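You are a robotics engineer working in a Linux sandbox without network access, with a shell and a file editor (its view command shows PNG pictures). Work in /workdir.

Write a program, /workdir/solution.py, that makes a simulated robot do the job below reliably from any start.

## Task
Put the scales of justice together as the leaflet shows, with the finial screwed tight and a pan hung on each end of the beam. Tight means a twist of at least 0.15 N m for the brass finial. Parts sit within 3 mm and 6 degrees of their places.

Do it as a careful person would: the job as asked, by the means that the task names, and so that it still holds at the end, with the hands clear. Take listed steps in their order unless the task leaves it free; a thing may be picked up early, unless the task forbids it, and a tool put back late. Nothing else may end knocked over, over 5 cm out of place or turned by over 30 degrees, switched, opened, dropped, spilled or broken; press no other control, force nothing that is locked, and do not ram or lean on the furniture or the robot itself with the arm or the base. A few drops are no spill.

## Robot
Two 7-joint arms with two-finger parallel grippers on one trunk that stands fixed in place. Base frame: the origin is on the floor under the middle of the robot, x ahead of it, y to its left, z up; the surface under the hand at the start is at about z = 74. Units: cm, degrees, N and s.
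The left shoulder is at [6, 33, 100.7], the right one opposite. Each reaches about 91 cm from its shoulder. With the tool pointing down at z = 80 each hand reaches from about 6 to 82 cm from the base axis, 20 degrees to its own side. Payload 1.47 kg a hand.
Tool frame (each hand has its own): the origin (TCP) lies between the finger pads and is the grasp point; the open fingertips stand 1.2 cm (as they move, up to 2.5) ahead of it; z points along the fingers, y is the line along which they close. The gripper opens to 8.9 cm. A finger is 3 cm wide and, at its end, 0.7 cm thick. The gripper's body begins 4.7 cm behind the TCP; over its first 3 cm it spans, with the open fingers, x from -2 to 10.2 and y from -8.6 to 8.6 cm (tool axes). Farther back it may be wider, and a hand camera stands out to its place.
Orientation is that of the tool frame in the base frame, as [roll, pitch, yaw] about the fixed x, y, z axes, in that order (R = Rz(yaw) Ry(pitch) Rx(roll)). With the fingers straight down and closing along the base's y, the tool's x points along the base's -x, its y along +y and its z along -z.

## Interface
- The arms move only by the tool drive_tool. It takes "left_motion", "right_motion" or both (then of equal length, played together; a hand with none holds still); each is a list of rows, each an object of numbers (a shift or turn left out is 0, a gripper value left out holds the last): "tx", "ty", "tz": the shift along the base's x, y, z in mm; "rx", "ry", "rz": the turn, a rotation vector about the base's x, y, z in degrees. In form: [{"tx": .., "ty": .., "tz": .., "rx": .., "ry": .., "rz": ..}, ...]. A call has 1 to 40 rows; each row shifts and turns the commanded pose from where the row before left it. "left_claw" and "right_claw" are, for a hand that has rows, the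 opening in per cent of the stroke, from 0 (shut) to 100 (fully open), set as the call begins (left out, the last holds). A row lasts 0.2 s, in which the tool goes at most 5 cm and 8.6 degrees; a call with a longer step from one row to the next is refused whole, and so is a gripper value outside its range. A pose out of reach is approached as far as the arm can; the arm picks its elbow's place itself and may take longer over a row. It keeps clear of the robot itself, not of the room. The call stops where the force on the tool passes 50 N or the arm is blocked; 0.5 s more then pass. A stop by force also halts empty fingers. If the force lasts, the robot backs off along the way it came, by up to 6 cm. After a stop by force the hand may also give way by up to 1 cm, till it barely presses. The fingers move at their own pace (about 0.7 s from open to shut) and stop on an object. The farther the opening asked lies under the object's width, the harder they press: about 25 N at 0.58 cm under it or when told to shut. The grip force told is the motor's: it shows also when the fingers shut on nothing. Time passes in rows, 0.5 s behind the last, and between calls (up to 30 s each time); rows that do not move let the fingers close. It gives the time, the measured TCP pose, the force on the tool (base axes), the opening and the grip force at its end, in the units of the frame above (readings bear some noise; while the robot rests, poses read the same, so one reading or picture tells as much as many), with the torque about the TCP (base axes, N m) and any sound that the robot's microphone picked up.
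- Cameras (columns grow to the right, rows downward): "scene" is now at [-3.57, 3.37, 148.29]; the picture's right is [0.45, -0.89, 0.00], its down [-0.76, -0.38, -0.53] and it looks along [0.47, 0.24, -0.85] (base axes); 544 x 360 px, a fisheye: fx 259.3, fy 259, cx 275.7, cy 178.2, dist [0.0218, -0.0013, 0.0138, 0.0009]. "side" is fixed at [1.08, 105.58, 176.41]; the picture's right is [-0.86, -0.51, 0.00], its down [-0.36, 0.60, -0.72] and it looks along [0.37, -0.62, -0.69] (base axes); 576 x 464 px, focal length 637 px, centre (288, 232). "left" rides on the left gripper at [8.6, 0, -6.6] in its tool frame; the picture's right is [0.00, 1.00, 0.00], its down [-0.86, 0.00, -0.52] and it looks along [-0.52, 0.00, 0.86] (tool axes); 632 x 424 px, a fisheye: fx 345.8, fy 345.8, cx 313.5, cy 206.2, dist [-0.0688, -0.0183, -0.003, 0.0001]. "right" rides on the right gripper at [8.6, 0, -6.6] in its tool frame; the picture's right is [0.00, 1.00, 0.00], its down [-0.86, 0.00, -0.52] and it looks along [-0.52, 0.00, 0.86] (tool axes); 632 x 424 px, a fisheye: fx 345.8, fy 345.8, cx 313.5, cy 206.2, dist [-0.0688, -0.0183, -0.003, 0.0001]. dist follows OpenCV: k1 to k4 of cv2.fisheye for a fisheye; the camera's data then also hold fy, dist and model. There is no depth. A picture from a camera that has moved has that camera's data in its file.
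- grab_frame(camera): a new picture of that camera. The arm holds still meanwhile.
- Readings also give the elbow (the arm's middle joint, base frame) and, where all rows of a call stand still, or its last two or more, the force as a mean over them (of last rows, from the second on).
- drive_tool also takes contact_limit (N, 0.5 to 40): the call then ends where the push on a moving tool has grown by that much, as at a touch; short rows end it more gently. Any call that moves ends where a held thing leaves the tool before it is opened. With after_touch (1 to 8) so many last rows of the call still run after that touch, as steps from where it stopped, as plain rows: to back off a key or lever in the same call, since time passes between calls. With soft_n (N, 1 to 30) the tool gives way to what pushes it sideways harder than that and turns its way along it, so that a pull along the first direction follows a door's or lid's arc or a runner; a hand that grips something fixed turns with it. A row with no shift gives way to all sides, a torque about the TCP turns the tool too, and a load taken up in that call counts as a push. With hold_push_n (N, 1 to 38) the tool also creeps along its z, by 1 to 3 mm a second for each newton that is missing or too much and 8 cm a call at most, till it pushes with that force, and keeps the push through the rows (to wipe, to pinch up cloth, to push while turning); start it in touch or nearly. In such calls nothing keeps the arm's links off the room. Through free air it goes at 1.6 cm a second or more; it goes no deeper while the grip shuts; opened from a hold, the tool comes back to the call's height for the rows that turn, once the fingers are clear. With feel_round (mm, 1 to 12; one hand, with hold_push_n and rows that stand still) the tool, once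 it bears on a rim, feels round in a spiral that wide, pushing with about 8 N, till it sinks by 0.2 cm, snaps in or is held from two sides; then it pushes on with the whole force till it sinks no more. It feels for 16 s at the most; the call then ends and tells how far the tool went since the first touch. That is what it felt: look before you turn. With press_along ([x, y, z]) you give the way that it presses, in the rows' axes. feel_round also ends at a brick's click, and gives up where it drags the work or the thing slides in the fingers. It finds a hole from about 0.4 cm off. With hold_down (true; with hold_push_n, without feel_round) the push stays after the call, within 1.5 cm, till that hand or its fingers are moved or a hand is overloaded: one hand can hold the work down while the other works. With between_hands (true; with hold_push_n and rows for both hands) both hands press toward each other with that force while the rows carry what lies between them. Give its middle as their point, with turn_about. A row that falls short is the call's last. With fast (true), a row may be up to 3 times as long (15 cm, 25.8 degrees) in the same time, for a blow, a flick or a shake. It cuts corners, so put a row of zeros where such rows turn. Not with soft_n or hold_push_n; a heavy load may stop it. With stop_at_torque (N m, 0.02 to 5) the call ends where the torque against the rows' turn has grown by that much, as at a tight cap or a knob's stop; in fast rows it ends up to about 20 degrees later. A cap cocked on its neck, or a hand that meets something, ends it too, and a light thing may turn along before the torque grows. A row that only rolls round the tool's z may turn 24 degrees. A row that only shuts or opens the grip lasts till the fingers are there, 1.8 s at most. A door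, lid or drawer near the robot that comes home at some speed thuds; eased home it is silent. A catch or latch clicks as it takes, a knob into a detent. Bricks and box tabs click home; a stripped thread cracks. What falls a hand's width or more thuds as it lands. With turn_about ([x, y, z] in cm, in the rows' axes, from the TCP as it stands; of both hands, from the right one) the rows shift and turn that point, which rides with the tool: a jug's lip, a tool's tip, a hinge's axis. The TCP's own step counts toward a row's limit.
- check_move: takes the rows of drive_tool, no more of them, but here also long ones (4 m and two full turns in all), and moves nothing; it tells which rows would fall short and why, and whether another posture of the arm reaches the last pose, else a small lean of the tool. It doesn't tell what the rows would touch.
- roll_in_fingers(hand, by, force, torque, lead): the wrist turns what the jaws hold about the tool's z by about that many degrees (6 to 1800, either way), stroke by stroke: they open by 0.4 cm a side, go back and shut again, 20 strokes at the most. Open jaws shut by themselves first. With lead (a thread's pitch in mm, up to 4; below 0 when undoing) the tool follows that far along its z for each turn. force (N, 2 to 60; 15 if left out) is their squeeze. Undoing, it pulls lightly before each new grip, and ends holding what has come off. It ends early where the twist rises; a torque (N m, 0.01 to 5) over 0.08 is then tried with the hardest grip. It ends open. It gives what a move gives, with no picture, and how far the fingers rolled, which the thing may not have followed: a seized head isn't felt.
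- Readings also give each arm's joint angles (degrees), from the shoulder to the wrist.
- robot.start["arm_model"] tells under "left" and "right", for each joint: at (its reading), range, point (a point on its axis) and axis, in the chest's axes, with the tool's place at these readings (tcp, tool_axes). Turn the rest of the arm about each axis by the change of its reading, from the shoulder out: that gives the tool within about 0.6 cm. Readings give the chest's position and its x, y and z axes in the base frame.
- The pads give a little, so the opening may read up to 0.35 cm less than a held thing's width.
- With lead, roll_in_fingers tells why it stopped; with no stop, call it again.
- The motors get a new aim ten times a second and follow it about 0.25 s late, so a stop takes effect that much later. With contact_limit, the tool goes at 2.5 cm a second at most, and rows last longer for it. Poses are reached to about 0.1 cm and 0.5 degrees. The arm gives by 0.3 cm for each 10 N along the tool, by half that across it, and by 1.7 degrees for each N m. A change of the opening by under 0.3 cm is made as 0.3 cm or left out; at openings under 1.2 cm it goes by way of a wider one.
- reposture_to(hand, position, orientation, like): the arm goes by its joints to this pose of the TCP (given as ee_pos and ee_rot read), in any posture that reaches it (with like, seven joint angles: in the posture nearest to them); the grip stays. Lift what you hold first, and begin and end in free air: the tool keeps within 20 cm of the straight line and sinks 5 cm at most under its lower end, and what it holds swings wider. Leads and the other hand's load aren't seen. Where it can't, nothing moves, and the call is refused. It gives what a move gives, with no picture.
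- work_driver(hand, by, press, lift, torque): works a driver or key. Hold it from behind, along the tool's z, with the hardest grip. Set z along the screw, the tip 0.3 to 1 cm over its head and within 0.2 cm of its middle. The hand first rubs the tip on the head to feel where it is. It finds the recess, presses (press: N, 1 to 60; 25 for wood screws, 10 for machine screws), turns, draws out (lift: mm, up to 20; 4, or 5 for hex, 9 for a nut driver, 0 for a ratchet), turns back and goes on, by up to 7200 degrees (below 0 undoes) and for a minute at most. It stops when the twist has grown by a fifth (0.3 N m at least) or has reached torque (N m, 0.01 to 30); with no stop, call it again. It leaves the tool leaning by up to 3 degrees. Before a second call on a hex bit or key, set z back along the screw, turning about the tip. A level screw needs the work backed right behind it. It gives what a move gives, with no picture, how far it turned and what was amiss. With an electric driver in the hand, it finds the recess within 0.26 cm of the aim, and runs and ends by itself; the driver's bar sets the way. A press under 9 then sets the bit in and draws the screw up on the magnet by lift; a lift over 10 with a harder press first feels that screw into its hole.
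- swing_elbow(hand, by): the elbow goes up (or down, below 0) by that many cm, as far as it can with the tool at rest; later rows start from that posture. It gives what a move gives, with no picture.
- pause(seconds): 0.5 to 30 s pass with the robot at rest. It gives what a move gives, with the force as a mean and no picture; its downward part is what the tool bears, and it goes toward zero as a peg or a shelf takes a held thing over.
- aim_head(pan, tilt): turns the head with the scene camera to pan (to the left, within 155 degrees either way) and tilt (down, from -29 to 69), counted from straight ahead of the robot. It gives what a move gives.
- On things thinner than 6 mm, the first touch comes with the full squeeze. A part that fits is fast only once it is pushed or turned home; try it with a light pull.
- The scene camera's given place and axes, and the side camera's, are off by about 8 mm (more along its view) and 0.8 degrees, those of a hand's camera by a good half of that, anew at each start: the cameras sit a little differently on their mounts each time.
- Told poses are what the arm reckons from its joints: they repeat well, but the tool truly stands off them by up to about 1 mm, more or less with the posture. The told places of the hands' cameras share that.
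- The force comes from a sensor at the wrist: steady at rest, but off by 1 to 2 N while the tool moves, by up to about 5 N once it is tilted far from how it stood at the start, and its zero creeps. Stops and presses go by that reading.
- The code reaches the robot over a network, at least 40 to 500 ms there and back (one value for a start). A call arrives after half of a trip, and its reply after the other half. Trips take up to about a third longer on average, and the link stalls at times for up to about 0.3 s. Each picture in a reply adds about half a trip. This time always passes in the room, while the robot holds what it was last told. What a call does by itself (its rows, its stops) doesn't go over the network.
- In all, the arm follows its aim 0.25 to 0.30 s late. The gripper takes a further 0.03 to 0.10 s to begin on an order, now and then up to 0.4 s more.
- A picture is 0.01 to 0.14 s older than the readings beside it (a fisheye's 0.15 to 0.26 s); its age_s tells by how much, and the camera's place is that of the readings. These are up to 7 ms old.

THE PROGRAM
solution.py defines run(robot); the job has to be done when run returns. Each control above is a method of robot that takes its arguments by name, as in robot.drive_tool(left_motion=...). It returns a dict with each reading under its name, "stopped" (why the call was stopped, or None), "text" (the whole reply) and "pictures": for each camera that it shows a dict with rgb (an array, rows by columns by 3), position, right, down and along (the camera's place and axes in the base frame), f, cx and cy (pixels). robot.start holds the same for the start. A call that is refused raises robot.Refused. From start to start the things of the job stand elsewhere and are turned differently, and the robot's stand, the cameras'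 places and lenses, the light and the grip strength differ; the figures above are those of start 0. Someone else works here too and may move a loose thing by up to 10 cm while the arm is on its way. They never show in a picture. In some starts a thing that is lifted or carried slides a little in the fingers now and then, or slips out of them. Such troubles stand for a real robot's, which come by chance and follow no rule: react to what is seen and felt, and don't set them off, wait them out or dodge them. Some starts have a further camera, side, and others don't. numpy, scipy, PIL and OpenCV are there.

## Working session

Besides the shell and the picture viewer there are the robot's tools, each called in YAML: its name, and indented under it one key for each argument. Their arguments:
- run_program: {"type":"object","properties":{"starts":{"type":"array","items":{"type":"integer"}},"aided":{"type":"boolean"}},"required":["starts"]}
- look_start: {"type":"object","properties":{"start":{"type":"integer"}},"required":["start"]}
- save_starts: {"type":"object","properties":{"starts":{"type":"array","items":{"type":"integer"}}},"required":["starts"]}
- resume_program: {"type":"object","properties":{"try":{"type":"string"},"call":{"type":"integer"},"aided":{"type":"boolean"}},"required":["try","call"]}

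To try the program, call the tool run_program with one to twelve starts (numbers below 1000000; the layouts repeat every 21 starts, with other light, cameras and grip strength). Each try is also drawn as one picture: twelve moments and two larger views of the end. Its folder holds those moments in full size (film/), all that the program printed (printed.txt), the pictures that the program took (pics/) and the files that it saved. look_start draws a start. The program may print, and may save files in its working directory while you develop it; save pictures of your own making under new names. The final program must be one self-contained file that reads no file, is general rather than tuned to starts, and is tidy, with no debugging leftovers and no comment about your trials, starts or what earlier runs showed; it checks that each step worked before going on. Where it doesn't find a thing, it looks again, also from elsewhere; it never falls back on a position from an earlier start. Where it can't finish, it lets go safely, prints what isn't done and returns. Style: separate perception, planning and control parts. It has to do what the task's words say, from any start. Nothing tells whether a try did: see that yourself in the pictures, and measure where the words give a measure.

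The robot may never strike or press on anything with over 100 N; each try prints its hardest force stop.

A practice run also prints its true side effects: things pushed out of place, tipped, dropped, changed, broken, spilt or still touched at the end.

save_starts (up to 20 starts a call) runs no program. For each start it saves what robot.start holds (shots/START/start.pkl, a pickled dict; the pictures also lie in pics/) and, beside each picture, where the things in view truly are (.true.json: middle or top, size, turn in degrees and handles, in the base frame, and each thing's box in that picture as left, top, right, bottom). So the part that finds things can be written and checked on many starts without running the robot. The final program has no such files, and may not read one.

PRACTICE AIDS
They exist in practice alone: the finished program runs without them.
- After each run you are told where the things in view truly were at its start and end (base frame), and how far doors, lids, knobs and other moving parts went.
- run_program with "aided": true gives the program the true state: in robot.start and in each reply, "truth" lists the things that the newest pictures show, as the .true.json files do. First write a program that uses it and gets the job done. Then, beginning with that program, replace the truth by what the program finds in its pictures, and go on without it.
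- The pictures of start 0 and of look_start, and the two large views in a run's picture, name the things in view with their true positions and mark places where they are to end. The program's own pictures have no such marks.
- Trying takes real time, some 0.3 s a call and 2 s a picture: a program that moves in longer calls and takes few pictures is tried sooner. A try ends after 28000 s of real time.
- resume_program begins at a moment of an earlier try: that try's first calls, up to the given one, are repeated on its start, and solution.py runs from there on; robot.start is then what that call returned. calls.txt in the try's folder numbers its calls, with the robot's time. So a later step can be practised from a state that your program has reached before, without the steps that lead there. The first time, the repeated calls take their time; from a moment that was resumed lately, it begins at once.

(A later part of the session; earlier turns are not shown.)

```bash
cd /workdir && cat src/g_planner.py src/e_kinematics.py
```

```text
# ---------------------------------------------------------------------------
# Planning: clearances, routes and the choice of grasps
# ---------------------------------------------------------------------------

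HOVER = 8.0              # how far the open hand stands back for a look before it takes a part
PLAY = 1.4               # how much wider than a part the fingers open
HANDLING = 4.0           # the cost of one more pick and place, against the costs of awkward grasps
SHUN = 2.5               # the cost of a pose that has led to trouble
EASY_TILT = dict.fromkeys(SHAPES, 25) | {"finial": 45}   # degrees of the hand's lean at a seat that cost 1
LINK_RADIUS = 5.5
BULGES = ((-7, 0), (0, 10), (0, -10), (-15, 0), (-10, 15), (-10, -15), (8, 0), (16, 0), (-24, 0))   # detours of a route
TABLE = ((20, -55), (110, 75))   # the corners of its top, roughly
ROLL = 30                # how far a fallen part may roll

# Zones of the table, as x and y spans, in which parts are set down; both hands reach the middle.
MIDDLE = ((42, 62), (-16, 20))
SIDES = [((46, 66), (28, 48)), ((46, 66), (-32, -16)), ((46, 66), (12, 44)), ((46, 66), (-28, 0))]

# A beam that is held by its faces cannot be set down flat; let go like this, it tips onto its underside.
TIPPED = [shift(z=0.6) @ resting("beam", turn(X, roll)) for roll in (48, -48)]

Site = namedtuple("Site", "pose way rest")               # way: the offsets through which a part comes in, if lifted
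Move = namedtuple("Move", "cost hand grasp tool site")   # tool: where the hand takes the part


def table_site(T, rest=None):
    """A place on the table, with the pose in which a part that is left there comes to rest. Seats have none."""
    return Site(T, [2.5 * Z], T if rest is None else rest)


def seats(plinth, kind):
    """The free seats for a kind of part. Each way ends just over the first touch."""
    if kind != "pan":
        height = {"column": STEP_TOP, "beam": STEP_TOP + COLUMN_HEIGHT, "finial": THREAD_TOP}[kind]
        return [Site(plinth.pose @ shift(z=height), [(STUD_TOP - height + gap) * Z for gap in (2.0, 0.45)], None)]
    beam = plinth.pose @ dict(plinth.mounted)["beam"]
    hung = [plinth.pose @ offset for other, offset in plinth.mounted if other == "pan"]
    ends = beam @ turn(Z, np.array([0, 180])) @ shift(PIN_SPAN, 0, BEAM_HEIGHT - BOSS_BOTTOM)
    ways = [np.array([start, (2.3, 0, 2.6), (0, 0, 2.6), (0, 0, 2.0)])
            for start in ((6.3, 0, 2.6), (2.3, 5.9, 2.6), (2.3, -5.9, 2.6))]
    return [Site(end, list(way @ end[:3, :3].T), None)
            for end in ends if all(apart(end, pan)[0] > PIN_SPAN for pan in hung) for way in ways]


def threaded(thing, seat):
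    """Whether a part is at a seat or part of the way on to it. A pan may hang anywhere on the beam's arm."""
    x, y, z = apply(inv(seat.pose), thing.pose[:3, 3])
    return np.hypot(max(x, -x - PIN_SPAN * (thing.kind == "pan"), 0), y) < 3 and -2 < z < seat.way[-1][2] + 0.3


def stages(plinth):
    """Each kind that is yet to be mounted, with the scales as they will stand by then."""
    for kind in PARTS[1 + len(plinth.mounted):]:
        yield kind, plinth
        plinth = plinth.moved(np.eye(4))
        plinth.mounted.append((kind, inv(plinth.pose) @ seats(plinth, kind)[0].pose))


def nearest_hold(kind, sites, grasp, tool):
    """The site, and the tool pose that holds a part there, which lie nearest to a tool pose."""
    holds = [(site, hold) for site in sites for hold in site.pose @ symmetries(kind) @ grasp.tool]
    return min(holds, key=lambda pair: np.dot(apart(pair[1], tool), (1, 0.2)))


def exposure(points):
    """How far a part that fell at these points could roll past the table's edge."""
    xy = np.asarray(points)[..., :2]
    return np.maximum(ROLL - np.minimum(xy - TABLE[0], TABLE[1] - xy).min(-1), 0)


def hand_points(opening):
    """The hand's boxes, with room to spare round all but the fingers' ends, and their corners."""
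    boxes = np.vstack([hand_boxes(opening), [CAMERA_BOX]])
    boxes[4:] += (-0.5, 0.5)
    return boxes, np.array([(x, y, z) for xs, ys, zs in boxes for x in xs for y in ys for z in zs])


class Space:
    """The room that the table and some things leave free."""

    def __init__(self, things, table):
        self.things, self.table = things, table
        self.cloud = np.vstack([thing.cloud for thing in things] + [[(0, 0, -1e3)]])
        self.tree = cKDTree(self.cloud)

    def plus(self, thing):
        return Space(self.things + [thing], self.table)

    def top(self, kinds):
        return max([thing.cloud[:, 2].max() for thing in self.things if thing.kind in kinds] + [self.table])

    def free_spots(self, zones):
        """The roomiest spot in each of these zones of the table, all well apart."""
        chosen = []
        for (x0, x1), (y0, y1) in zones:
            spots = np.array([(x, y, self.table) for x in range(x0, x1 + 1, 4) for y in range(y0, y1 + 1, 4)], float)
            room = cKDTree(self.cloud[:-1, :2]).query(spots[:, :2])[0]
            merit = np.minimum(room, 18) - 0.1 * np.linalg.norm(spots - spots.mean(0), axis=1) - 0.4 * exposure(spots)
            for other in chosen:
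                merit -= 100 * (np.linalg.norm(spots - other, axis=1) < 12)
            chosen.append(spots[merit.argmax()])
        return chosen

    def distance(self, points):
        return np.minimum(self.tree.query(points, distance_upper_bound=10)[0], 10)

    def hand_gap(self, tools, opening):
        """How far the hand stays from the things (3 cm at most); negative where it meets the table."""
        boxes, corners = hand_points(opening)
        gaps = np.where(apply(tools, corners)[..., 2].min(1) > self.table + 0.07, 3.0, -1.0)
        bounds = np.stack([corners.min(0), corners.max(0)], -1)[None]
        for chunk in np.array_split(np.flatnonzero(gaps > 0), 1 + len(tools) // 100):
            if len(chunk):
                near = self.cloud[cKDTree(tools[chunk, :3, 3]).query(self.cloud)[0] < 30]
                local = apply(inv(tools[chunk]), near)
                index = np.nonzero(box_distance(local, bounds) < 3)
                np.minimum.at(gaps, chunk[index[0]], box_distance(local[index], boxes))
        return gaps

    def link_gap(self, arm, joints):
        """How far the forearm and the wrist stay from the things and the table."""
        spine = arm.spine(joints)
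        return np.minimum(self.distance(spine), spine[..., 2] - self.table).min(1) - LINK_RADIUS

    def admits(self, kind, site, gap):
        """Whether a part keeps this far from the things at a site and on its way there."""
        places = pose(p=np.array(site.way + [np.zeros(3)])) @ site.pose
        return self.load_gap(places, SHAPES[kind].cloud).min() > gap

    def load_gap(self, tools, load):
        return self.distance(apply(tools, load)).min(1) if len(load) else np.full(len(tools), 10.0)


class Planner:
    def __init__(self, start):
        self.arms = {hand: Arm(start, hand) for hand in HANDS}
        self.shunned = []        # (hand, tool pose, cost) for what has led to trouble in the present step

    def shun(self, hand, tools):
        """The extra cost of tool poses within about 4 cm or 25 degrees of those that led to trouble."""
        return sum(np.where(np.linalg.norm((tools - tool) * (7, 7, 7, 1), axis=(1, 2)) < 4, cost, 0)
                   for other, tool, cost in self.shunned if other == hand)

    def burden(self, hand, tools, openings, space):
        """How awkward each tool pose is; infinite if it is out of reach or not clear."""
        gaps, cost = np.zeros(len(tools)), np.full(len(tools), np.inf)
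        near = self.arms[hand].stretch(tools) < LONGEST_STRETCH + 0.5
        for opening in np.unique(openings[near]):
            gaps[near & (openings == opening)] = space.hand_gap(tools[near & (openings == opening)], opening)
        clear = gaps > 0.07
        if clear.any():
            joints, awkward = self.arms[hand].postures(tools[clear])
            awkward[space.link_gap(self.arms[hand], joints) < 1] = np.inf
            cost[clear] = awkward + np.maximum(1 - gaps[clear], 0)
        return cost

    def rate(self, hand, kind, grasps, site, space):
        """The cost of each grasp at a site, and the tool pose of its best look-alike.

        The hand has to be clear on its way in, and should have room overhead on its way out."""
        alike = site.pose @ symmetries(kind)[:, None] @ np.array([grasp.tool for grasp in grasps])
        tools, widths = alike.reshape(-1, 4, 4), np.tile([grasp.width for grasp in grasps], len(alike))
        tilt = 180 - lean(tools)
        at_seat = np.where(tilt < 65, (tilt / EASY_TILT[kind]) ** 2 + 8 * np.maximum(-tools[:, 2, 0], 0), np.inf)
        cost = self.shun(hand, tools) + (at_seat if site.rest is None else np.zeros(len(tools)))
        stations = [(tools, widths)] + [(tools @ shift(z=-back), widths + PLAY) for back in (0, HOVER / 2, HOVER)]
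        stations += [(shift(*offset) @ tools, widths) for offset in site.way]
        worst = np.where(np.isfinite(cost), 0, np.inf)
        for poses, openings in stations:
            alive = np.isfinite(worst)
            if alive.any():
                worst[alive] = np.maximum(worst[alive], self.burden(hand, poses[alive], openings[alive], space))
        leaning = np.isfinite(worst) & (tilt > 20)
        if leaning.any():
            overhead = [space.hand_gap(shift(z=up) @ tools[leaning] @ shift(z=-HOVER), widths[leaning].max() + PLAY)
                        for up in (4, 8, 12)]
            worst[leaning] += 2 * HANDLING * (np.min(overhead, axis=0) < 1.5)
        cost = (cost + worst + 0.2 * (1 - tools[:, 0, 0])).reshape(alike.shape[:2])
        return cost.min(0), alike[cost.argmin(0), np.arange(len(grasps))]

    def spare_sites(self, kind, zones, space):
        """Places in these zones of the table where a part can be set down and taken anew."""
        sites = []
        for spot in space.free_spots(zones):
            for attitude, yaws in RESTS[kind][:2 if kind in ROUND else 1]:
                for place in shift(*spot) @ turn(Z, np.arange(0, yaws[-1] + 1, 30)):
                    sites.append(table_site(place @ resting(kind, attitude)))
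                    if kind == "beam":
                        sites += [table_site(place @ tipped, sites[-1].rest) for tipped in TIPPED]
        return [site for site in sites if space.admits(kind, site, 2.5)]

    def choose(self, thing, seats, space, holding=None):
        """The first move of the easiest way to bring a part to one of its seats, or None.

        With no seats given it is put aside. Holding is the hand and the grasp, if the part
        is in a hand already; with no way to a seat it is then put aside as well."""
        grasps = [grasp for grasp in grasps_at(thing.kind, thing.pose) if grasp.carries] + ([holding[1]] if holding else [])
        own = np.array([grasp.cost for grasp in grasps])

        def rated(site):
            return np.array([self.rate(hand, thing.kind, grasps, site, space)[0] for hand in HANDS])

        first, tools = zip(*(self.rate(hand, thing.kind, grasps, table_site(thing.pose), space) for hand in HANDS))
        if holding:
            first = np.full(np.shape(first), np.inf)
            first[HANDS.index(holding[0]), -1] = 0
        if not np.isfinite(first).any():
            return None
        never = np.full(np.shape(first), np.inf)
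        sites, arriving, leaving = [None] + seats, [never] + [rated(site) for site in seats], [first] + [never] * len(seats)
        for zones, enough in (([], 2 * HANDLING), ([MIDDLE, MIDDLE], 4 * HANDLING), (SIDES, np.inf)):
            for site in self.spare_sites(thing.kind, zones, space):
                sites.append(site)
                arriving.append(rated(site))
                leaving.append(arriving[-1] if site.rest is site.pose else rated(table_site(site.rest)))
            pairs = np.array(leaving)[:, None] + np.array(arriving) + own + HANDLING
            graph = pairs.min((2, 3))
            totals, before = dijkstra(np.where(np.isfinite(graph), graph, 0), indices=0, return_predecessors=True)
            totals[1 + len(seats):] += (1e3 if holding else np.inf) if seats else 0
            step = 1 + np.r_[totals[1:], np.inf].argmin()
            total = np.r_[totals, np.inf][step]
            if total < enough:
                break
        if not np.isfinite(total):
            return None
        while before[step] != 0:
            step = before[step]
        h, g = np.unravel_index(pairs[0, step].argmin(), pairs.shape[2:])
        return Move(total, HANDS[h], grasps[g], tools[h][g], sites[step])

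    def placing(self, hand, kind, grasp, sites, space):
        """The easiest of these sites for a part that is held so, with the tool's pose there, or None."""
        ratings = [self.rate(hand, kind, [grasp], site, space) for site in sites]
        options = [(costs[0], site, tools[0]) for site, (costs, tools) in zip(sites, ratings) if np.isfinite(costs[0])]
        return min(options, key=lambda option: option[0])[1:] if options else None

    def way_off(self, thing, move, seats, space):
        """The offsets, last to first, by which a part comes free of the seats that it is threaded on, or None."""
        for seat in seats:
            aside = (seat.pose - thing.pose)[:3, 3] * (1, 1, 0)
            way = pose(p=np.array([offset + aside * (np.hypot(*offset[:2]) > 1) for offset in seat.way]))
            burdens = self.burden(move.hand, way @ move.tool, np.full(len(way), move.grasp.width), space)
            if np.isfinite(burdens).all() and space.load_gap(way[:1], thing.cloud).min() > 0.5:
                return way
        return None

    def workable(self, plinth, space, limit):
        """Whether each step that is left can be done with no more than this cost."""
        if len(plinth.mounted) <= 3 and self.upright_hand(finial_grip(plinth.pose), space) is None:
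            return False
        return all(self.easy(kind, seats(model, kind)[:3], space.plus(model), limit) for kind, model in stages(plinth))

    def takeable(self, thing, space, limit=8):
        return self.easy(thing.kind, [table_site(thing.pose)], space, limit)

    def easy(self, kind, sites, space, limit):
        """Whether a part can be held at one of these sites with no more than this cost."""
        grasps = sorted((g for g in grasps_at(kind, sites[0].pose) if g.carries and g.cost < limit), key=lambda g: g.cost)
        batches = [grasps[first:first + 40] for first in range(0, len(grasps), 40)]
        return any((self.rate(hand, kind, batch, site, space)[0] + [g.cost for g in batch]).min() < limit
                   for batch in batches for site in sites for hand in HANDS)

    def upright_hand(self, point, space):
        """The hand and tool pose that can best roll the finial with the TCP at this point, or None."""
        tools = np.array([hand_down(point, azimuth) for azimuth in range(-180, 180, 15)])
        if space.hand_gap(tools, 2 * FINIAL_RADIUS + PLAY).min() < 0.07:
            return None
        costs = []
        for hand in HANDS:
            joints, cost = self.arms[hand].postures(np.vstack([tools, shift(z=3) @ tools]))
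            costs.append(cost.reshape(2, -1).max(0) + np.abs(joints[:len(tools), 6]) / 180 + self.shun(hand, tools))
        h, t = np.unravel_index(np.argmin(costs), np.shape(costs))
        return (HANDS[h], tools[t]) if np.isfinite(costs[h][t]) else None

    def drag(self, thing, space, suits):
        """The shortest slide of a thing over the table that makes it suit, as a Move, or None."""
        if thing.cloud[:, 2].min() > space.table + STEP_TOP - 0.5:
            return None
        grasps = fitting(apply(inv(thing.pose), thing.cloud), grasps_at(thing.kind, thing.pose))
        moves = []
        for hand in HANDS if grasps else []:
            costs, tools = self.rate(hand, thing.kind, grasps, table_site(thing.pose), space)
            moves += [Move(cost + g.cost, hand, g, tool, None) for cost, g, tool in zip(costs, grasps, tools) if cost < np.inf]
        moves = sorted(moves, key=lambda move: move.cost)[:8]
        centre = shift(*thing.pose[:2, 3])
        slides = [(np.hypot(x, y) + abs(yaw) / 6, shift(x, y) @ centre @ turn(Z, yaw) @ inv(centre))
                  for x in range(-21, 7, 3) for y in range(-15, 16, 3) for yaw in (0, 25, -25, 50, -50)]
        for _, slide in sorted(slides, key=lambda pair: pair[0])[1:] if moves else []:
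            site = Site(slide @ thing.pose, [], slide @ thing.pose)
            clear = next((move for move in moves if self.slides_freely(thing, move._replace(site=site), space)), None)
            if clear and suits(thing.moved(slide)):
                return clear._replace(site=site)
        return None

    def slides_freely(self, thing, move, space):
        """Whether a drag keeps both the thing and the hand clear."""
        motions = np.vstack([[thing.pose], line(thing.pose, move.site.pose)]) @ inv(thing.pose)
        gaps = space.load_gap(motions, thing.cloud)
        if gaps.min() < min(1.5, gaps[0] - 0.15) or gaps[-1] < 1.5:
            return False
        tools = np.vstack([motions @ move.tool, [motions[-1] @ move.tool @ shift(z=-HOVER)]])
        return np.isfinite(self.burden(move.hand, tools, np.full(len(tools), move.grasp.width + PLAY), space)).all()

    def arm_clear(self, hand, joints, tools, space):
        """Whether the arm stays clear along a short way, starting from the posture that it has."""
        arm = self.arms[hand]
        return space.link_gap(arm, arm.solve(tools, np.tile(joints, (len(tools), 1)), 8)[0]).min() > 0.4

    def retreat(self, hand, tool):
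        """The pose to which a hand draws back along its fingers, as far as the arm's reach lets it."""
        tools = tool @ pose(p=np.outer(np.linspace(HOVER, 3, 6), -Z))
        within = self.arms[hand].stretch(tools) < LONGEST_STRETCH + 0.3
        return tools[within.argmax() if within.any() else -1]

    def climb(self, hand, tool, height):
        """A path up by this height that draws in where the arm's reach ends, or None."""
        arm = self.arms[hand]
        inward = unit((arm.shoulder - tool[:3, 3]) * (1, 1, 0))
        rises, pulls = np.linspace(0, height, 2 + int(height / 2))[1:], np.arange(0, 18, 1.5)
        tools = pose(p=rises[:, None, None] * Z + pulls[:, None] * inward) @ tool
        within = arm.stretch(tools) < LONGEST_STRETCH - 0.7 * (rises[:, None] > 2)
        if not within.any(1).all():
            return None
        return np.vstack([[tool], tools[np.arange(len(rises)), within.argmax(1)]])

    def ways_up(self, hand, tool, height):
        """Paths up by this height: at once, or after drawing back along the fingers."""
        for back in (0, 3, 6, 9):
            drawn = shift(z=0.1 * back) @ tool @ shift(z=-back)
            rest = self.climb(hand, drawn, max(height - (drawn - tool)[2, 3], 0.01))
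            if rest is not None:
                yield np.vstack([[tool], line(tool, drawn), rest[1:]])

    def route(self, hand, joints, start, goal, opening, load, space):
        """A clear path for the tool: up, across and down.

        The load, a held part's points in the tool frame, is kept away from the table's edges if it can be."""
        arm = self.arms[hand]
        outline = np.vstack([hand_points(opening)[1], load])

        def lowest(tools):
            return apply(tools, outline)[..., 2].min(-1)

        def gaps(tools):
            return np.minimum(space.hand_gap(tools, opening), space.load_gap(tools, load))

        def clear(path):
            needed = np.min([np.linalg.norm((path[:, :3, 3] - end[:3, 3]) / (4, 4, 40), axis=1) + 0.7 * gap - 0.1
                             for end, gap in zip((start, goal), at_ends)], axis=0)
            return (gaps(path) >= np.minimum(needed, 2.0)).all()

        def passable(path):
            passed = arm.follow(path, joints) if clear(path) else None
            return passed is not None and space.link_gap(arm, passed).min() > 0.5

        at_ends = gaps(np.array([start, goal]))
        distance, angle = apart(start, goal)
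        if distance < 6 and angle < 30 and passable(line(start, goal)):
            return line(start, goal)
        tall = ("column", "pan") if len(load) else ("column", "pan", "plinth", "finial")
        safe = max(space.top(tall) + 2.5, space.table + 6, min(lowest(goal), space.table + 22))
        for level in safe + np.array([0, 5, 10, -4, -8]):
            up, down = (next(filter(clear, self.ways_up(hand, end, level - lowest(end))), None) for end in (start, goal))
            risen = arm.follow(up, joints) if up is not None and down is not None else None
            if risen is None:
                continue
            arrived = arm.postures(down[-1:])[0][0]
            count = int(max(apart(up[-1], down[-1])[0] / 1.2, np.abs(arrived - risen[-1]).max() / 4)) + 3
            shares = np.linspace(0, 1, count)
            swing = arm.forward(risen[-1] + shares[:, None] * (arrived - risen[-1]))[0]
            bumps = np.sin(np.pi * np.array([shares, shares ** 2.5, (1 - shares) ** 2.5]))
            direct = (np.linspace(up[-1], down[-1], count) - swing)[:, :3, 3] * (1, 1, 0)
            detours = [(0, 0, 0), direct] + [np.outer(bump, (*bulge, 0)) for bulge in BULGES for bump in bumps]
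            ways = [pose(p=detour) @ swing for detour in detours]
            if len(load):
                ways.sort(key=lambda way: (exposure(way[:, :3, 3]).max() - exposure(way[[0, -1], :3, 3]).max()) // 3)
            for across in ways:
                across[:, 2, 3] += np.maximum(level - lowest(across), 0)
                path = np.vstack([up[1:], across[1:-1], down[::-1]])
                if passable(path):
                    return path
        return None


# ---------------------------------------------------------------------------
# Planning: the arms' kinematics
# ---------------------------------------------------------------------------

WRIST_LENGTH = 24.7      # from the TCP back to the wrist
WRIST_OFFSET = 7.6       # from the tool's axis to the wrist
LONGEST_STRETCH = 64.2   # from the shoulder to the wrist, a little short of straight
BASE_ROOM = (14, 23)     # how far the wrist keeps from the upright base of its own arm and of the other one
TURN_WEIGHT = 20.0       # cm that count as much as one radian

# The forearm's middle line, as cm back from the wrist and outward along the wrist's axis, where its housing bulges.
FOREARM = np.array([(32, 0), (27, 0), (22, 0), (17, 1), (12, 3), (8, 4), (4, 4), (0, 4), (0, 0)])


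class Arm:
    """Forward and inverse kinematics of one arm, for many postures at once."""

    def __init__(self, start, hand):
        model = start["arm_model"][hand]
        chest = pose(np.transpose(start["chest axes"]), start["chest position"])
        self.at = np.array(model["at"])
        self.low, self.high = np.transpose(model["range"])
        self.points = apply(chest, model["point"])
        self.axes = unit(np.array(model["axis"]) @ chest[:3, :3].T)
        self.crosses = np.cross(np.eye(3), self.axes[:, None])
        tool = chest @ pose(np.transpose(model["tool_axes"]), model["tcp"])
        self.tool = pose(Rotation.from_matrix(tool[:3, :3]).as_matrix(), tool[:3, 3])
        self.shoulder = self.points[0]
        self.bases = np.array([self.shoulder, apply(chest, start["arm_model"][HANDS[hand == "left"]]["point"][0])])

    def stretch(self, tools):
        """How far the wrist is from the shoulder, at the least, for each pose of the tool."""
        x, y, z = np.einsum("...ij,...i->j...", tools[..., :3, :3], self.shoulder - tools[..., :3, 3])
        return np.hypot(np.hypot(x, y) - WRIST_OFFSET, z + WRIST_LENGTH)

    def crowding(self, joints):
        """How far the wrist reaches into the room round the arms' bases, for each posture."""
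        spans = self.forward(joints)[1][:, [4, 6], None] - self.bases
        return (BASE_ROOM - np.linalg.norm(spans[..., :2], axis=-1)).max((1, 2))

    def spine(self, joints):
        """Points along the middle of the arm, from the elbow to the hand, for each posture."""
        _, points, axes = self.forward(joints)
        back = axes[:, 4] * np.sign(self.axes[4] @ (self.points[3] - self.points[4]))
        outward = axes[:, 5] * np.sign(self.shoulder[1])
        return np.hstack([points[:, [4]] + FOREARM @ np.stack([back, outward], 1), points[:, [3, 6]]])

    def forward(self, joints):
        """The tool's poses, and a point and the direction of each joint's axis."""
        angles = np.radians(joints - self.at)[..., None, None]
        R, t = np.tile(np.eye(3), (len(joints), 1, 1)), 0
        points, axes = [], []
        for i, cross in enumerate(self.crosses):
            points.append(R @ self.points[i] + t)
            axes.append(R @ self.axes[i])
            R = R @ (np.eye(3) + np.sin(angles[:, i]) * cross + (1 - np.cos(angles[:, i])) * (cross @ cross))
            t = points[-1] - R @ self.points[i]
        return pose(R, t) @ self.tool, np.stack(points, 1), np.stack(axes, 1)

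    def solve(self, tools, joints, rounds, mobility=np.ones(7)):
        """Postures near the given ones for these poses, and whether they get there."""
        for _ in range(rounds):
            reached, points, axes = self.forward(joints)
            turns = np.cross(reached[:, :3, :3], tools[:, :3, :3], axis=1).sum(2) / 2
            error = np.hstack([tools[:, :3, 3] - reached[:, :3, 3], TURN_WEIGHT * turns])
            rates = np.concatenate([np.cross(axes, reached[:, None, :3, 3] - points), TURN_WEIGHT * axes], 2)
            eased = rates * mobility[:, None]
            steps = np.degrees(eased @ np.linalg.solve(rates.transpose(0, 2, 1) @ eased + np.eye(6), error[..., None]))
            joints = joints + steps[..., 0] / np.maximum(1, np.abs(steps).max(1) / 20)
        return joints, np.linalg.norm(error, axis=1) < 0.1

    def postures(self, tools):
        """An elbow-up posture for each pose, and how awkward it is (infinite if out of reach)."""
        wrist = tools[:, :3, 3] - WRIST_LENGTH * tools[:, :3, 2] - self.shoulder
        joints = np.tile([0.0, 15, 0, 95, 0, 70, 0], (len(tools), 1))
        joints[:, 0] = -np.degrees(np.arctan2(wrist[:, 1], wrist[:, 0]))
        own = inv(self.forward(joints)[0]) @ tools
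        joints[:, 6] = np.degrees(np.arctan2(own[:, 1, 0] - own[:, 0, 1], own[:, 0, 0] + own[:, 1, 1]))
        joints[:, 6] *= np.sign(self.axes[6] @ self.tool[:3, 2])
        joints, reached = self.solve(tools, joints, 25, np.array([1, 1, 0.02, 1, 1, 1, 1]))
        joints[:, 6] = (joints[:, 6] + 180) % 360 - 180
        stretch = np.linalg.norm(self.forward(joints)[1][:, 4] - self.shoulder, axis=1)
        elbow, roll, bend, spin = joints[:, 3:].T
        usable = (reached & (stretch < LONGEST_STRETCH) & (elbow > 20) & (bend > -70) & (bend < 135)
                  & (joints > self.low + 15).all(1) & (joints < self.high - 15).all(1) & (self.crowding(joints) < 0))
        cost = (np.maximum(stretch - 60, 0) ** 2 / 20 + (roll / 120) ** 2
                + np.maximum(1 - np.abs(bend) / 25, 0) + (np.maximum(np.abs(spin) - 100, 0) / 55) ** 2)
        return joints, np.where(usable, cost, np.inf)

    def follow(self, tools, joints):
        """The postures that the arm passes through along these poses, or None."""
        passed = [joints]
        for tool in tools:
            (joints,), (reached,) = self.solve(tool[None], joints[None], 5)
            if not reached or (joints < self.low + 3).any() or (joints > self.high - 3).any():
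                return None
            passed.append(joints)
        crowding = self.crowding(np.array(passed))
        return np.array(passed[1:]) if crowding.max() < max(crowding[0], 0) + 2 else None
```

```bash
cd /workdir && cat mock.py; cat regress.py; wc rg0.txt rg1.txt; cat rg0.txt | tail -n 5; ps aux | head -20; cat log.py; cat build.sh
```

```text
"""Offline kinematic mock: perfect perception, random drops and moves."""
import os; os.environ['OMP_NUM_THREADS']='1'; os.environ['OPENBLAS_NUM_THREADS']='1'
exec(open('/workdir/dev.py').read())
import traceback
def layout(n):
    st=pickle.load(open(f'/workdir/shots/{n}/start.pkl','rb'))
    if os.path.exists(f'/workdir/layouts.pkl'): return st,pickle.load(open('/workdir/layouts.pkl','rb'))[n]
    raise SystemExit('no layouts')
class MHands(Hands):
    def __init__(s,job,start):
        s.job=job; s.readings=start; s.T={h:Hands.tool(s,h) for h in HANDS}; s.J={h:Hands.joints(s,h) for h in HANDS}; s.W={h:8.9 for h in HANDS}; s.next=0; s.time=0
    def tool(s,h): return s.T[h].copy()
    def joints(s,h): return s.J[h].copy()
    def opening(s,h): return s.W[h]
    def follow(s,h,path,step=3.5,**o):
        job=s.job; arm=job.planner.arms[h]
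        pts=np.vstack([line(a,b) for a,b in zip([s.T[h]]+list(path),path)])
        drop=None
        if job.scene.held and len(path)>6 and job.drops>0 and job.rng.random()<job.pdrop: drop=job.rng.integers(2,len(pts))
        near=job.space().hand_gap(pts,s.W[h]).min()
        if near<-0.05: job.note('  HAND HITS %.2f %s'%(near,traceback.extract_stack()[-3].name+'/'+traceback.extract_stack()[-2].name))
        for i,T in enumerate(pts):
            J=arm.follow(T[None],s.J[h])
            if J is None: J=arm.follow(np.array([T,T,T]),s.J[h]) 
            if J is None: job.note('  SHORT',traceback.extract_stack()[-3].name,traceback.extract_stack()[-2].name,T[:3,3].round(1),s.J[h].round(),arm.stretch(T).round(1)); return 'short'
            s.J[h]=J[-1]; s.T[h]=T.copy()
            if i==drop:
                job.drops-=1; s.W[h]=0; job.fall(job.scene.held,T@inv(job.grasp.tool)); return 'left'
    def reposture(s,h,g,j): s.T[h]=g.copy(); s.J[h]=j.copy()
    def open(s,h,o): s.W[h]=min(o,8.9) if o>0 else s.next
    def feel(s,h,w): pass
    def screw(s,*a): return True
    def bears_twist(s,*a): return True
class MScene(Scene):
    def survey(s,views):
        s.parts+=s.hidden; s.hidden=[]
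        for p in s.parts: p.mounted=s.mounted if p.kind=='plinth' else []
    def update(s,v): pass
    def forget(s,t):
        if t in s.parts: s.hidden.append(t)
        Scene.forget(s,t)
    def locate(s,t,v,rise=0): return t in s.parts
    def locate_plinth(s,v): return True
    def locate_held(s,v): pass
    def deviation(s,i,v): return np.eye(4)
class MJob(Job):
    def __init__(s,n,seed=0,drops=0,moves=0,verbose=False):
        st,parts=layout(n)
        class R: start=st
        Job.__init__(s,R); s.hands=MHands(s,st); s.scene=MScene(); s.rng=np.random.default_rng(seed*100+n)
        s.scene.hidden=[Thing(k,T.copy()) for k,T in parts if k!='leaflet']; s.scene.leaflet=Thing('leaflet',dict(parts)['leaflet'])
        s.drops,s.moves,s.pdrop,s.notes,s.verbose=drops,moves,0.3,[],verbose; s.picks=0
    def note(s,*a):
        s.notes.append(' '.join(map(str,a)))
        if s.verbose: _print(*a,flush=True)
    def view(s): return None
    def valid(s,t):
        c=t.cloud
        return Space([p for p in s.scene.parts+s.scene.hidden+[s.scene.leaflet] if p is not t],74).distance(c).min()>0.3 and 25<t.middle[0] and -50<t.middle[1]<70
    def fall(s,thing,T):
        t=Thing(thing.kind,T); at=t.middle
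        if t.kind=='plinth': t.mounted=s.scene.mounted
        while True:
            att=RESTS[t.kind][s.rng.integers(len(RESTS[t.kind]))][0]
            t.pose=shift(*(at[:2]+s.rng.normal(0,4,2)),74)@turn(Z,s.rng.uniform(0,360))@resting(t.kind,att)
            if s.valid(t): break
        s.scene.hidden.append(t); s.note('  FALLS',t.kind,t.middle.round(1),'lean %.0f'%lean(t.pose))
    def pick(s,thing,move):
        s.hands.next=move.grasp.width; s.picks+=1
        if s.moves and s.rng.random()<0.3:
            s.moves-=1; T=thing.pose
            while True:
                a=s.rng.uniform(0,7); thing.pose=shift(9*np.cos(a),9*np.sin(a))@T
                if s.valid(thing): break
            s.note('  MOVED',thing.kind,thing.middle.round(1))
        if s.verbose: _print('  pick',thing.kind,move.hand,'cost %.1f tilt %.0f w %.1f'%(move.cost,180-lean(move.tool),move.grasp.width),move.tool[:3,3].round(1),'->','seat' if move.site.rest is None else 'table',move.site.pose[:3,3].round(1),'lean %.0f'%lean(move.site.pose))
        Job.pick(s,thing,move)
    def lower(s,goal,beyond=0.7):
        s.hands.straight(s.hand,goal); return 0.0
    def drop_off(s):
        h=s.scene.held; Job.drop_off(s); s.fall(h,s.tool)
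_print=print
def trial(n,**k):
    global print
    job=MJob(n,**k); t=time.time()
    print=lambda *a: None if str(a[0]).startswith(('the column sits','the beam sits','the pan sits','the finial sits','the finial is home')) else job.note(*a)
    try: job.work()
    except Exception: job.note(traceback.format_exc())
    print=_print
    from itertools import groupby
    _print(n,k,'%.0fs'%(time.time()-t),'picks',job.picks,'|',' | '.join(m.strip()+('' if c==1 else ' x%d'%c) for m,c in [(m,len(list(g))) for m,g in groupby(job.notes)])[:1500],flush=True)
    return job
if __name__=='__main__':
    a=sys.argv
    for n in eval(a[1]): trial(n,**eval('dict(%s)'%(a[2] if len(a)>2 else '')))
import os; os.environ['OMP_NUM_THREADS']='1'; os.environ['OPENBLAS_NUM_THREADS']='1'
from dev import *
import re
cv2.setNumThreads(1)
cases=[]
for f in sorted(glob.glob('runs/*/view001.pkl')):
    run=f.split('/')[1]
    if int(run[:3])<22: continue
    L=open(f'runs/{run}/out.txt').read().split('\n'); vs=None
    for l in L:
        m=re.match(r'the (\w+) has left the fingers',l)
        if m: kind=m.group(1); vs=[]
        m=re.match(r'  view (\d+)',l)
        if m and vs is not None: vs.append(int(m.group(1)))
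        if l.startswith('  survey') and vs: cases.append((run,kind,vs)); vs=None
_f=Scene._fitted
for run,kind,vs in cases[int(sys.argv[1])::2]:
    sc,v,d=load(run,vs[0]); views=[loadview(run,n,sc) for n in vs]; sc.held=None
    truth=[t for n in vs for t in pickle.load(open(f'runs/{run}/view{n:03d}.pkl','rb'))['truth'] or []]
    def err(p): return min([np.linalg.norm(p.middle-t['centre']) for t in truth if NAMES.get(t['name'])==p.kind]+[99])
    notes=[]
    def f(s,thing,starts,views,rise=FIXED):
        if len(starts)>1:
            _f(s,thing,starts[:1],views,rise); old=(round(lean(thing.pose)),thing.fit,err(thing))
        _f(s,thing,starts,views,rise)
        new=(round(lean(thing.pose)),thing.fit,err(thing))
        if len(starts)>1 and (old[0]!=new[0] or abs(old[2]-new[2])>0.15): notes.append('CHANGED %s lean %d fit %.2f err %.2f -> lean %d fit %.2f err %.2f'%(thing.kind,*old,*new))
        return thing
    Scene._fitted=f
    t=time.time(); sc.survey(views)
    notes+=['BAD %s lean %d fit %.2f err %.2f'%(p.kind,lean(p.pose),p.fit,err(p)) for p in sc.parts if err(p)>0.45]+['MISSING '+k for k in sc.missing]
    print(run,kind,vs[0],'%.0fs'%(time.time()-t),' | '.join(notes),flush=True)
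 2  8 47 rg0.txt
 1  4 24 rg1.txt
 3 12 71 total
022_start21 pan 37 14s 
022_start28 pan 35 8s 
USER       PID %CPU %MEM    VSZ   RSS TTY      STAT START   TIME COMMAND
root         1  0.7  0.3  65068 12964 ?        S<Ll 05:31   0:15 /process_api --firecracker-init --addr 0.0.0.0:2024 --max-ws-buffer-size 32768 --block-local-connections --log-vsock-port 5002 --control-vsock-port 5001 --listen-vsock-port 2024 --tcp-readiness-only --auth-required
root         2  0.0  0.0      0     0 ?        S    05:31   0:00 [kthreadd]
root         3  0.0  0.0      0     0 ?        S    05:31   0:00 [pool_workqueue_release]
root         4  0.0  0.0      0     0 ?        I<   05:31   0:00 [kworker/R-rcu_gp]
root         5  0.0  0.0      0     0 ?        I<   05:31   0:00 [kworker/R-sync_wq]
root         6  0.0  0.0      0     0 ?        I<   05:31   0:00 [kworker/R-kvfree_rcu_reclaim]
root         7  0.0  0.0      0     0 ?        I<   05:31   0:00 [kworker/R-slub_flushwq]
root         8  0.0  0.0      0     0 ?        I<   05:31   0:00 [kworker/R-netns]
root        10  0.0  0.0      0     0 ?        I<   05:31   0:00 [kworker/0:0H-kblockd]
root        11  0.0  0.0      0     0 ?        I    05:31   0:00 [kworker/0:1-cgroup_pidlist_destroy]
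root        12  0.0  0.0      0     0 ?        I    05:31   0:00 [kworker/u8:0-ext4-rsv-conversion]
root        13  0.0  0.0      0     0 ?        I<   05:31   0:00 [kworker/R-mm_percpu_wq]
root        14  0.0  0.0      0     0 ?        S    05:31   0:00 [ksoftirqd/0]
root        15  0.0  0.0      0     0 ?        I    05:31   0:00 [rcu_preempt]
root        16  0.0  0.0      0     0 ?        S    05:31   0:00 [rcu_exp_par_gp_kthread_worker/0]
root        17  0.0  0.0      0     0 ?        S    05:31   0:00 [rcu_exp_gp_kthread_worker]
root        18  0.0  0.0      0     0 ?        S    05:31   0:00 [migration/0]
root        19  0.0  0.0      0     0 ?        I<   05:31   0:00 [kworker/R-vmap_drain]
root        20  0.0  0.0      0     0 ?        I<   05:31   0:00 [kworker/R-vmap_drain_helpers]


# ---- development logging ----
import sys,pickle,time,os,traceback
np.set_printoptions(precision=2,suppress=True,linewidth=200)
def _snap(job):
    sc=job.scene
    return dict(parts=[(p.kind,p.pose,p.perched) for p in sc.parts],mounted=list(sc.mounted),held=sc.held and (sc.held.kind,sc.held.pose),leaflet=sc.leaflet and sc.leaflet.pose,
      cal=(sc.calibration.mean.copy(),sc.calibration.information.copy(),sc.calibrated),fallen=set(sc.fallen),grasp=job.grasp and tuple(job.grasp),tight=job.tight,hand=job.hand)
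_call=Hands.call; _TRUTH=[]
def _logged(self,control,**a):
    self.n=getattr(self,'n',0)+1
    try: r=_call(self,control,**a)
    except Trouble as e: print('   #%d REFUSED'%self.n,e); raise
    if r.get('truth') and len([t for t in r['truth'] if t['name']!='leaflet'])==6: _TRUTH[:]=r['truth']
    if control in('pause','grab_frame'): return r
    h=a.get('hand') or ('left' if 'left_motion' in a else 'right')
    o={k:(len(v) if k.endswith('motion') else np.round(v,1).tolist() if k!='hand' else v) for k,v in a.items() if k not in('like','orientation')}
    extra=' | '.join(l for l in r['text'].split('\n') if l and not l.startswith(('left_','right_','chest','head','time_s','truth','[','{')))[:400] if (r['stopped'] or control!='drive_tool' or 'feel_round' in a) else ''
    print('   #%d t=%.0f %s %s -> p%s r%s F%s T%s w%.2f J%s %s'%(self.n,r['time_s'],control[:5],o,r[h+'_ee_pos'],r[h+'_ee_rot'],r[h+'_contact_force'],r[h+'_wrist_torque'][2],r[h+'_grip_width'],np.round(r[h+'_joint angles']).astype(int).tolist(),extra),flush=True)
    return r
Hands.call=_logged
_picture=Hands.picture
def _pic(self,hand):
    self.last_picture=_picture(self,hand); return self.last_picture
Hands.picture=_pic
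_view=Job.view
def _v(self):
    v=_view(self); self.nv=getattr(self,'nv',0)+1
    p=dict(self.hands.last_picture); p['rgb']=cv2.imencode('.png',np.ascontiguousarray(p['rgb']))[1]
    pickle.dump(dict(picture=p,hand=self.hand,tool=self.tool,opening=self.hands.opening(self.hand),state=_snap(self),truth=self.hands.readings.get('truth'),call=self.hands.n),open('view%03d.pkl'%self.nv,'wb'))
    print('  view',self.nv,'call',self.hands.n); return v
Job.view=_v
def _wrap(cls,name,fmt):
    f=getattr(cls,name)
    def g(self,*a,**k):
        t=time.time(); r=f(self,*a,**k); print('  %s (%.1fs) %s'%(name,time.time()-t,fmt(self,a,r)),flush=True); return r
    setattr(cls,name,g)
def _p(T): return '%s yaw %.1f lean %.1f'%(T[:3,3],heading(T),lean(T))
_wrap(Scene,'survey',lambda s,a,r:'; '.join(p.kind+' '+_p(p.pose) for p in s.parts+[s.leaflet] if p)+' cal %s'%s.calibration.mean)
_wrap(Scene,'search',lambda s,a,r:'; '.join(p.kind+' '+_p(p.pose)+' perched %s fit %.2f'%(p.perched,p.fit) for p in s.parts))
_wrap(Scene,'_fitted',lambda s,a,r:'%s %s %s fit %.2f rise %.2f'%(a[0].kind,a[0].perched,_p(a[0].pose),a[0].fit,a[0].rise))
_wrap(Scene,'locate_held',lambda s,a,r:'%s in tool %s fit %.2f'%(_p(s.held.pose),(inv(a[0].tool)@s.held.pose)[:3,3],s.held.fit))
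_wrap(Scene,'deviation',lambda s,a,r:'%s %s fit %.2f'%(s.mounted[a[0]][0],r is not None and _p(r),_FIT[0]))
_mv=lambda s,a,r: r and '%s cost %.1f %s w%.2f tool %s tilt %.0f -> %s %s'%(a[0].kind,r.cost,r.hand,r.grasp.width,r.tool[:3,3],180-lean(r.tool),'seat' if r.site.rest is None else 'table',_p(r.site.pose))
_wrap(Planner,'choose',_mv); _wrap(Planner,'drag',_mv)
_wrap(Planner,'route',lambda s,a,r:'to %s: %s'%(a[3][:3,3],r is not None and len(r)))
_wrap(Planner,'workable',lambda s,a,r:'%s %s'%(_p(a[0].pose),r))
_wrap(Handler,'lower',lambda s,a,r:'%s over %.2f'%(s.scene.held.kind,r))
_FIT=[0]; _adjust=adjust
def adjust(bodies,*a,**k):
    _adjust(bodies,*a,**k); _FIT[0]=bodies[0].fit
_print=print
_attempt=Job.attempt
def _att(self,action,*a):
    def act(*a):
        try: action(*a)
        except (ValueError,cv2.error): print('BUG',traceback.format_exc()); raise
    return _attempt(self,act,*a)
Job.attempt=_att
def run(robot):
    real=sys.stdout; sys.stdout=open('out.txt','w')
    try: Job(robot).work()
    except Exception: print(traceback.format_exc())
    sys.stdout.close(); sys.stdout=real
    print(' | '.join(l.strip().replace('the ','').replace(' has left fingers',' DROP') for l in open('out.txt') if not l.startswith('  ') and ' sits ' not in l and 'is home' not in l)[:1500])
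    if _TRUTH:
        pl=[t for t in _TRUTH if 'plinth' in t['name']][0]; P=inv(shift(*pl['centre'][:2],74)@turn(Z,pl['yaw'])); worst=[0,0]
        for t in _TRUTH:
            k=t['name'].split()[-1]
            if k not in('column','beam','finial','pan'): continue
            c=apply(P,t['centre']); g=(8.5*np.sign(c[0])*(k=='pan'),0,dict(column=8.5,beam=15.2,finial=16.9,pan=11.8)[k])
            worst=np.maximum(worst,[np.linalg.norm(c-g),max(t['tilt'],abs((t['yaw']-pl['yaw']+90)%180-90)*(k in('pan','beam')))])
        print('VERDICT','OK' if worst[0]<.3 and worst[1]<6 else 'FAIL',worst)
#!/bin/bash
# usage: build.sh [extra dev files...]
cd /workdir; cat src/*.py "$@" > solution.py; python3 -m py_compile solution.py
```

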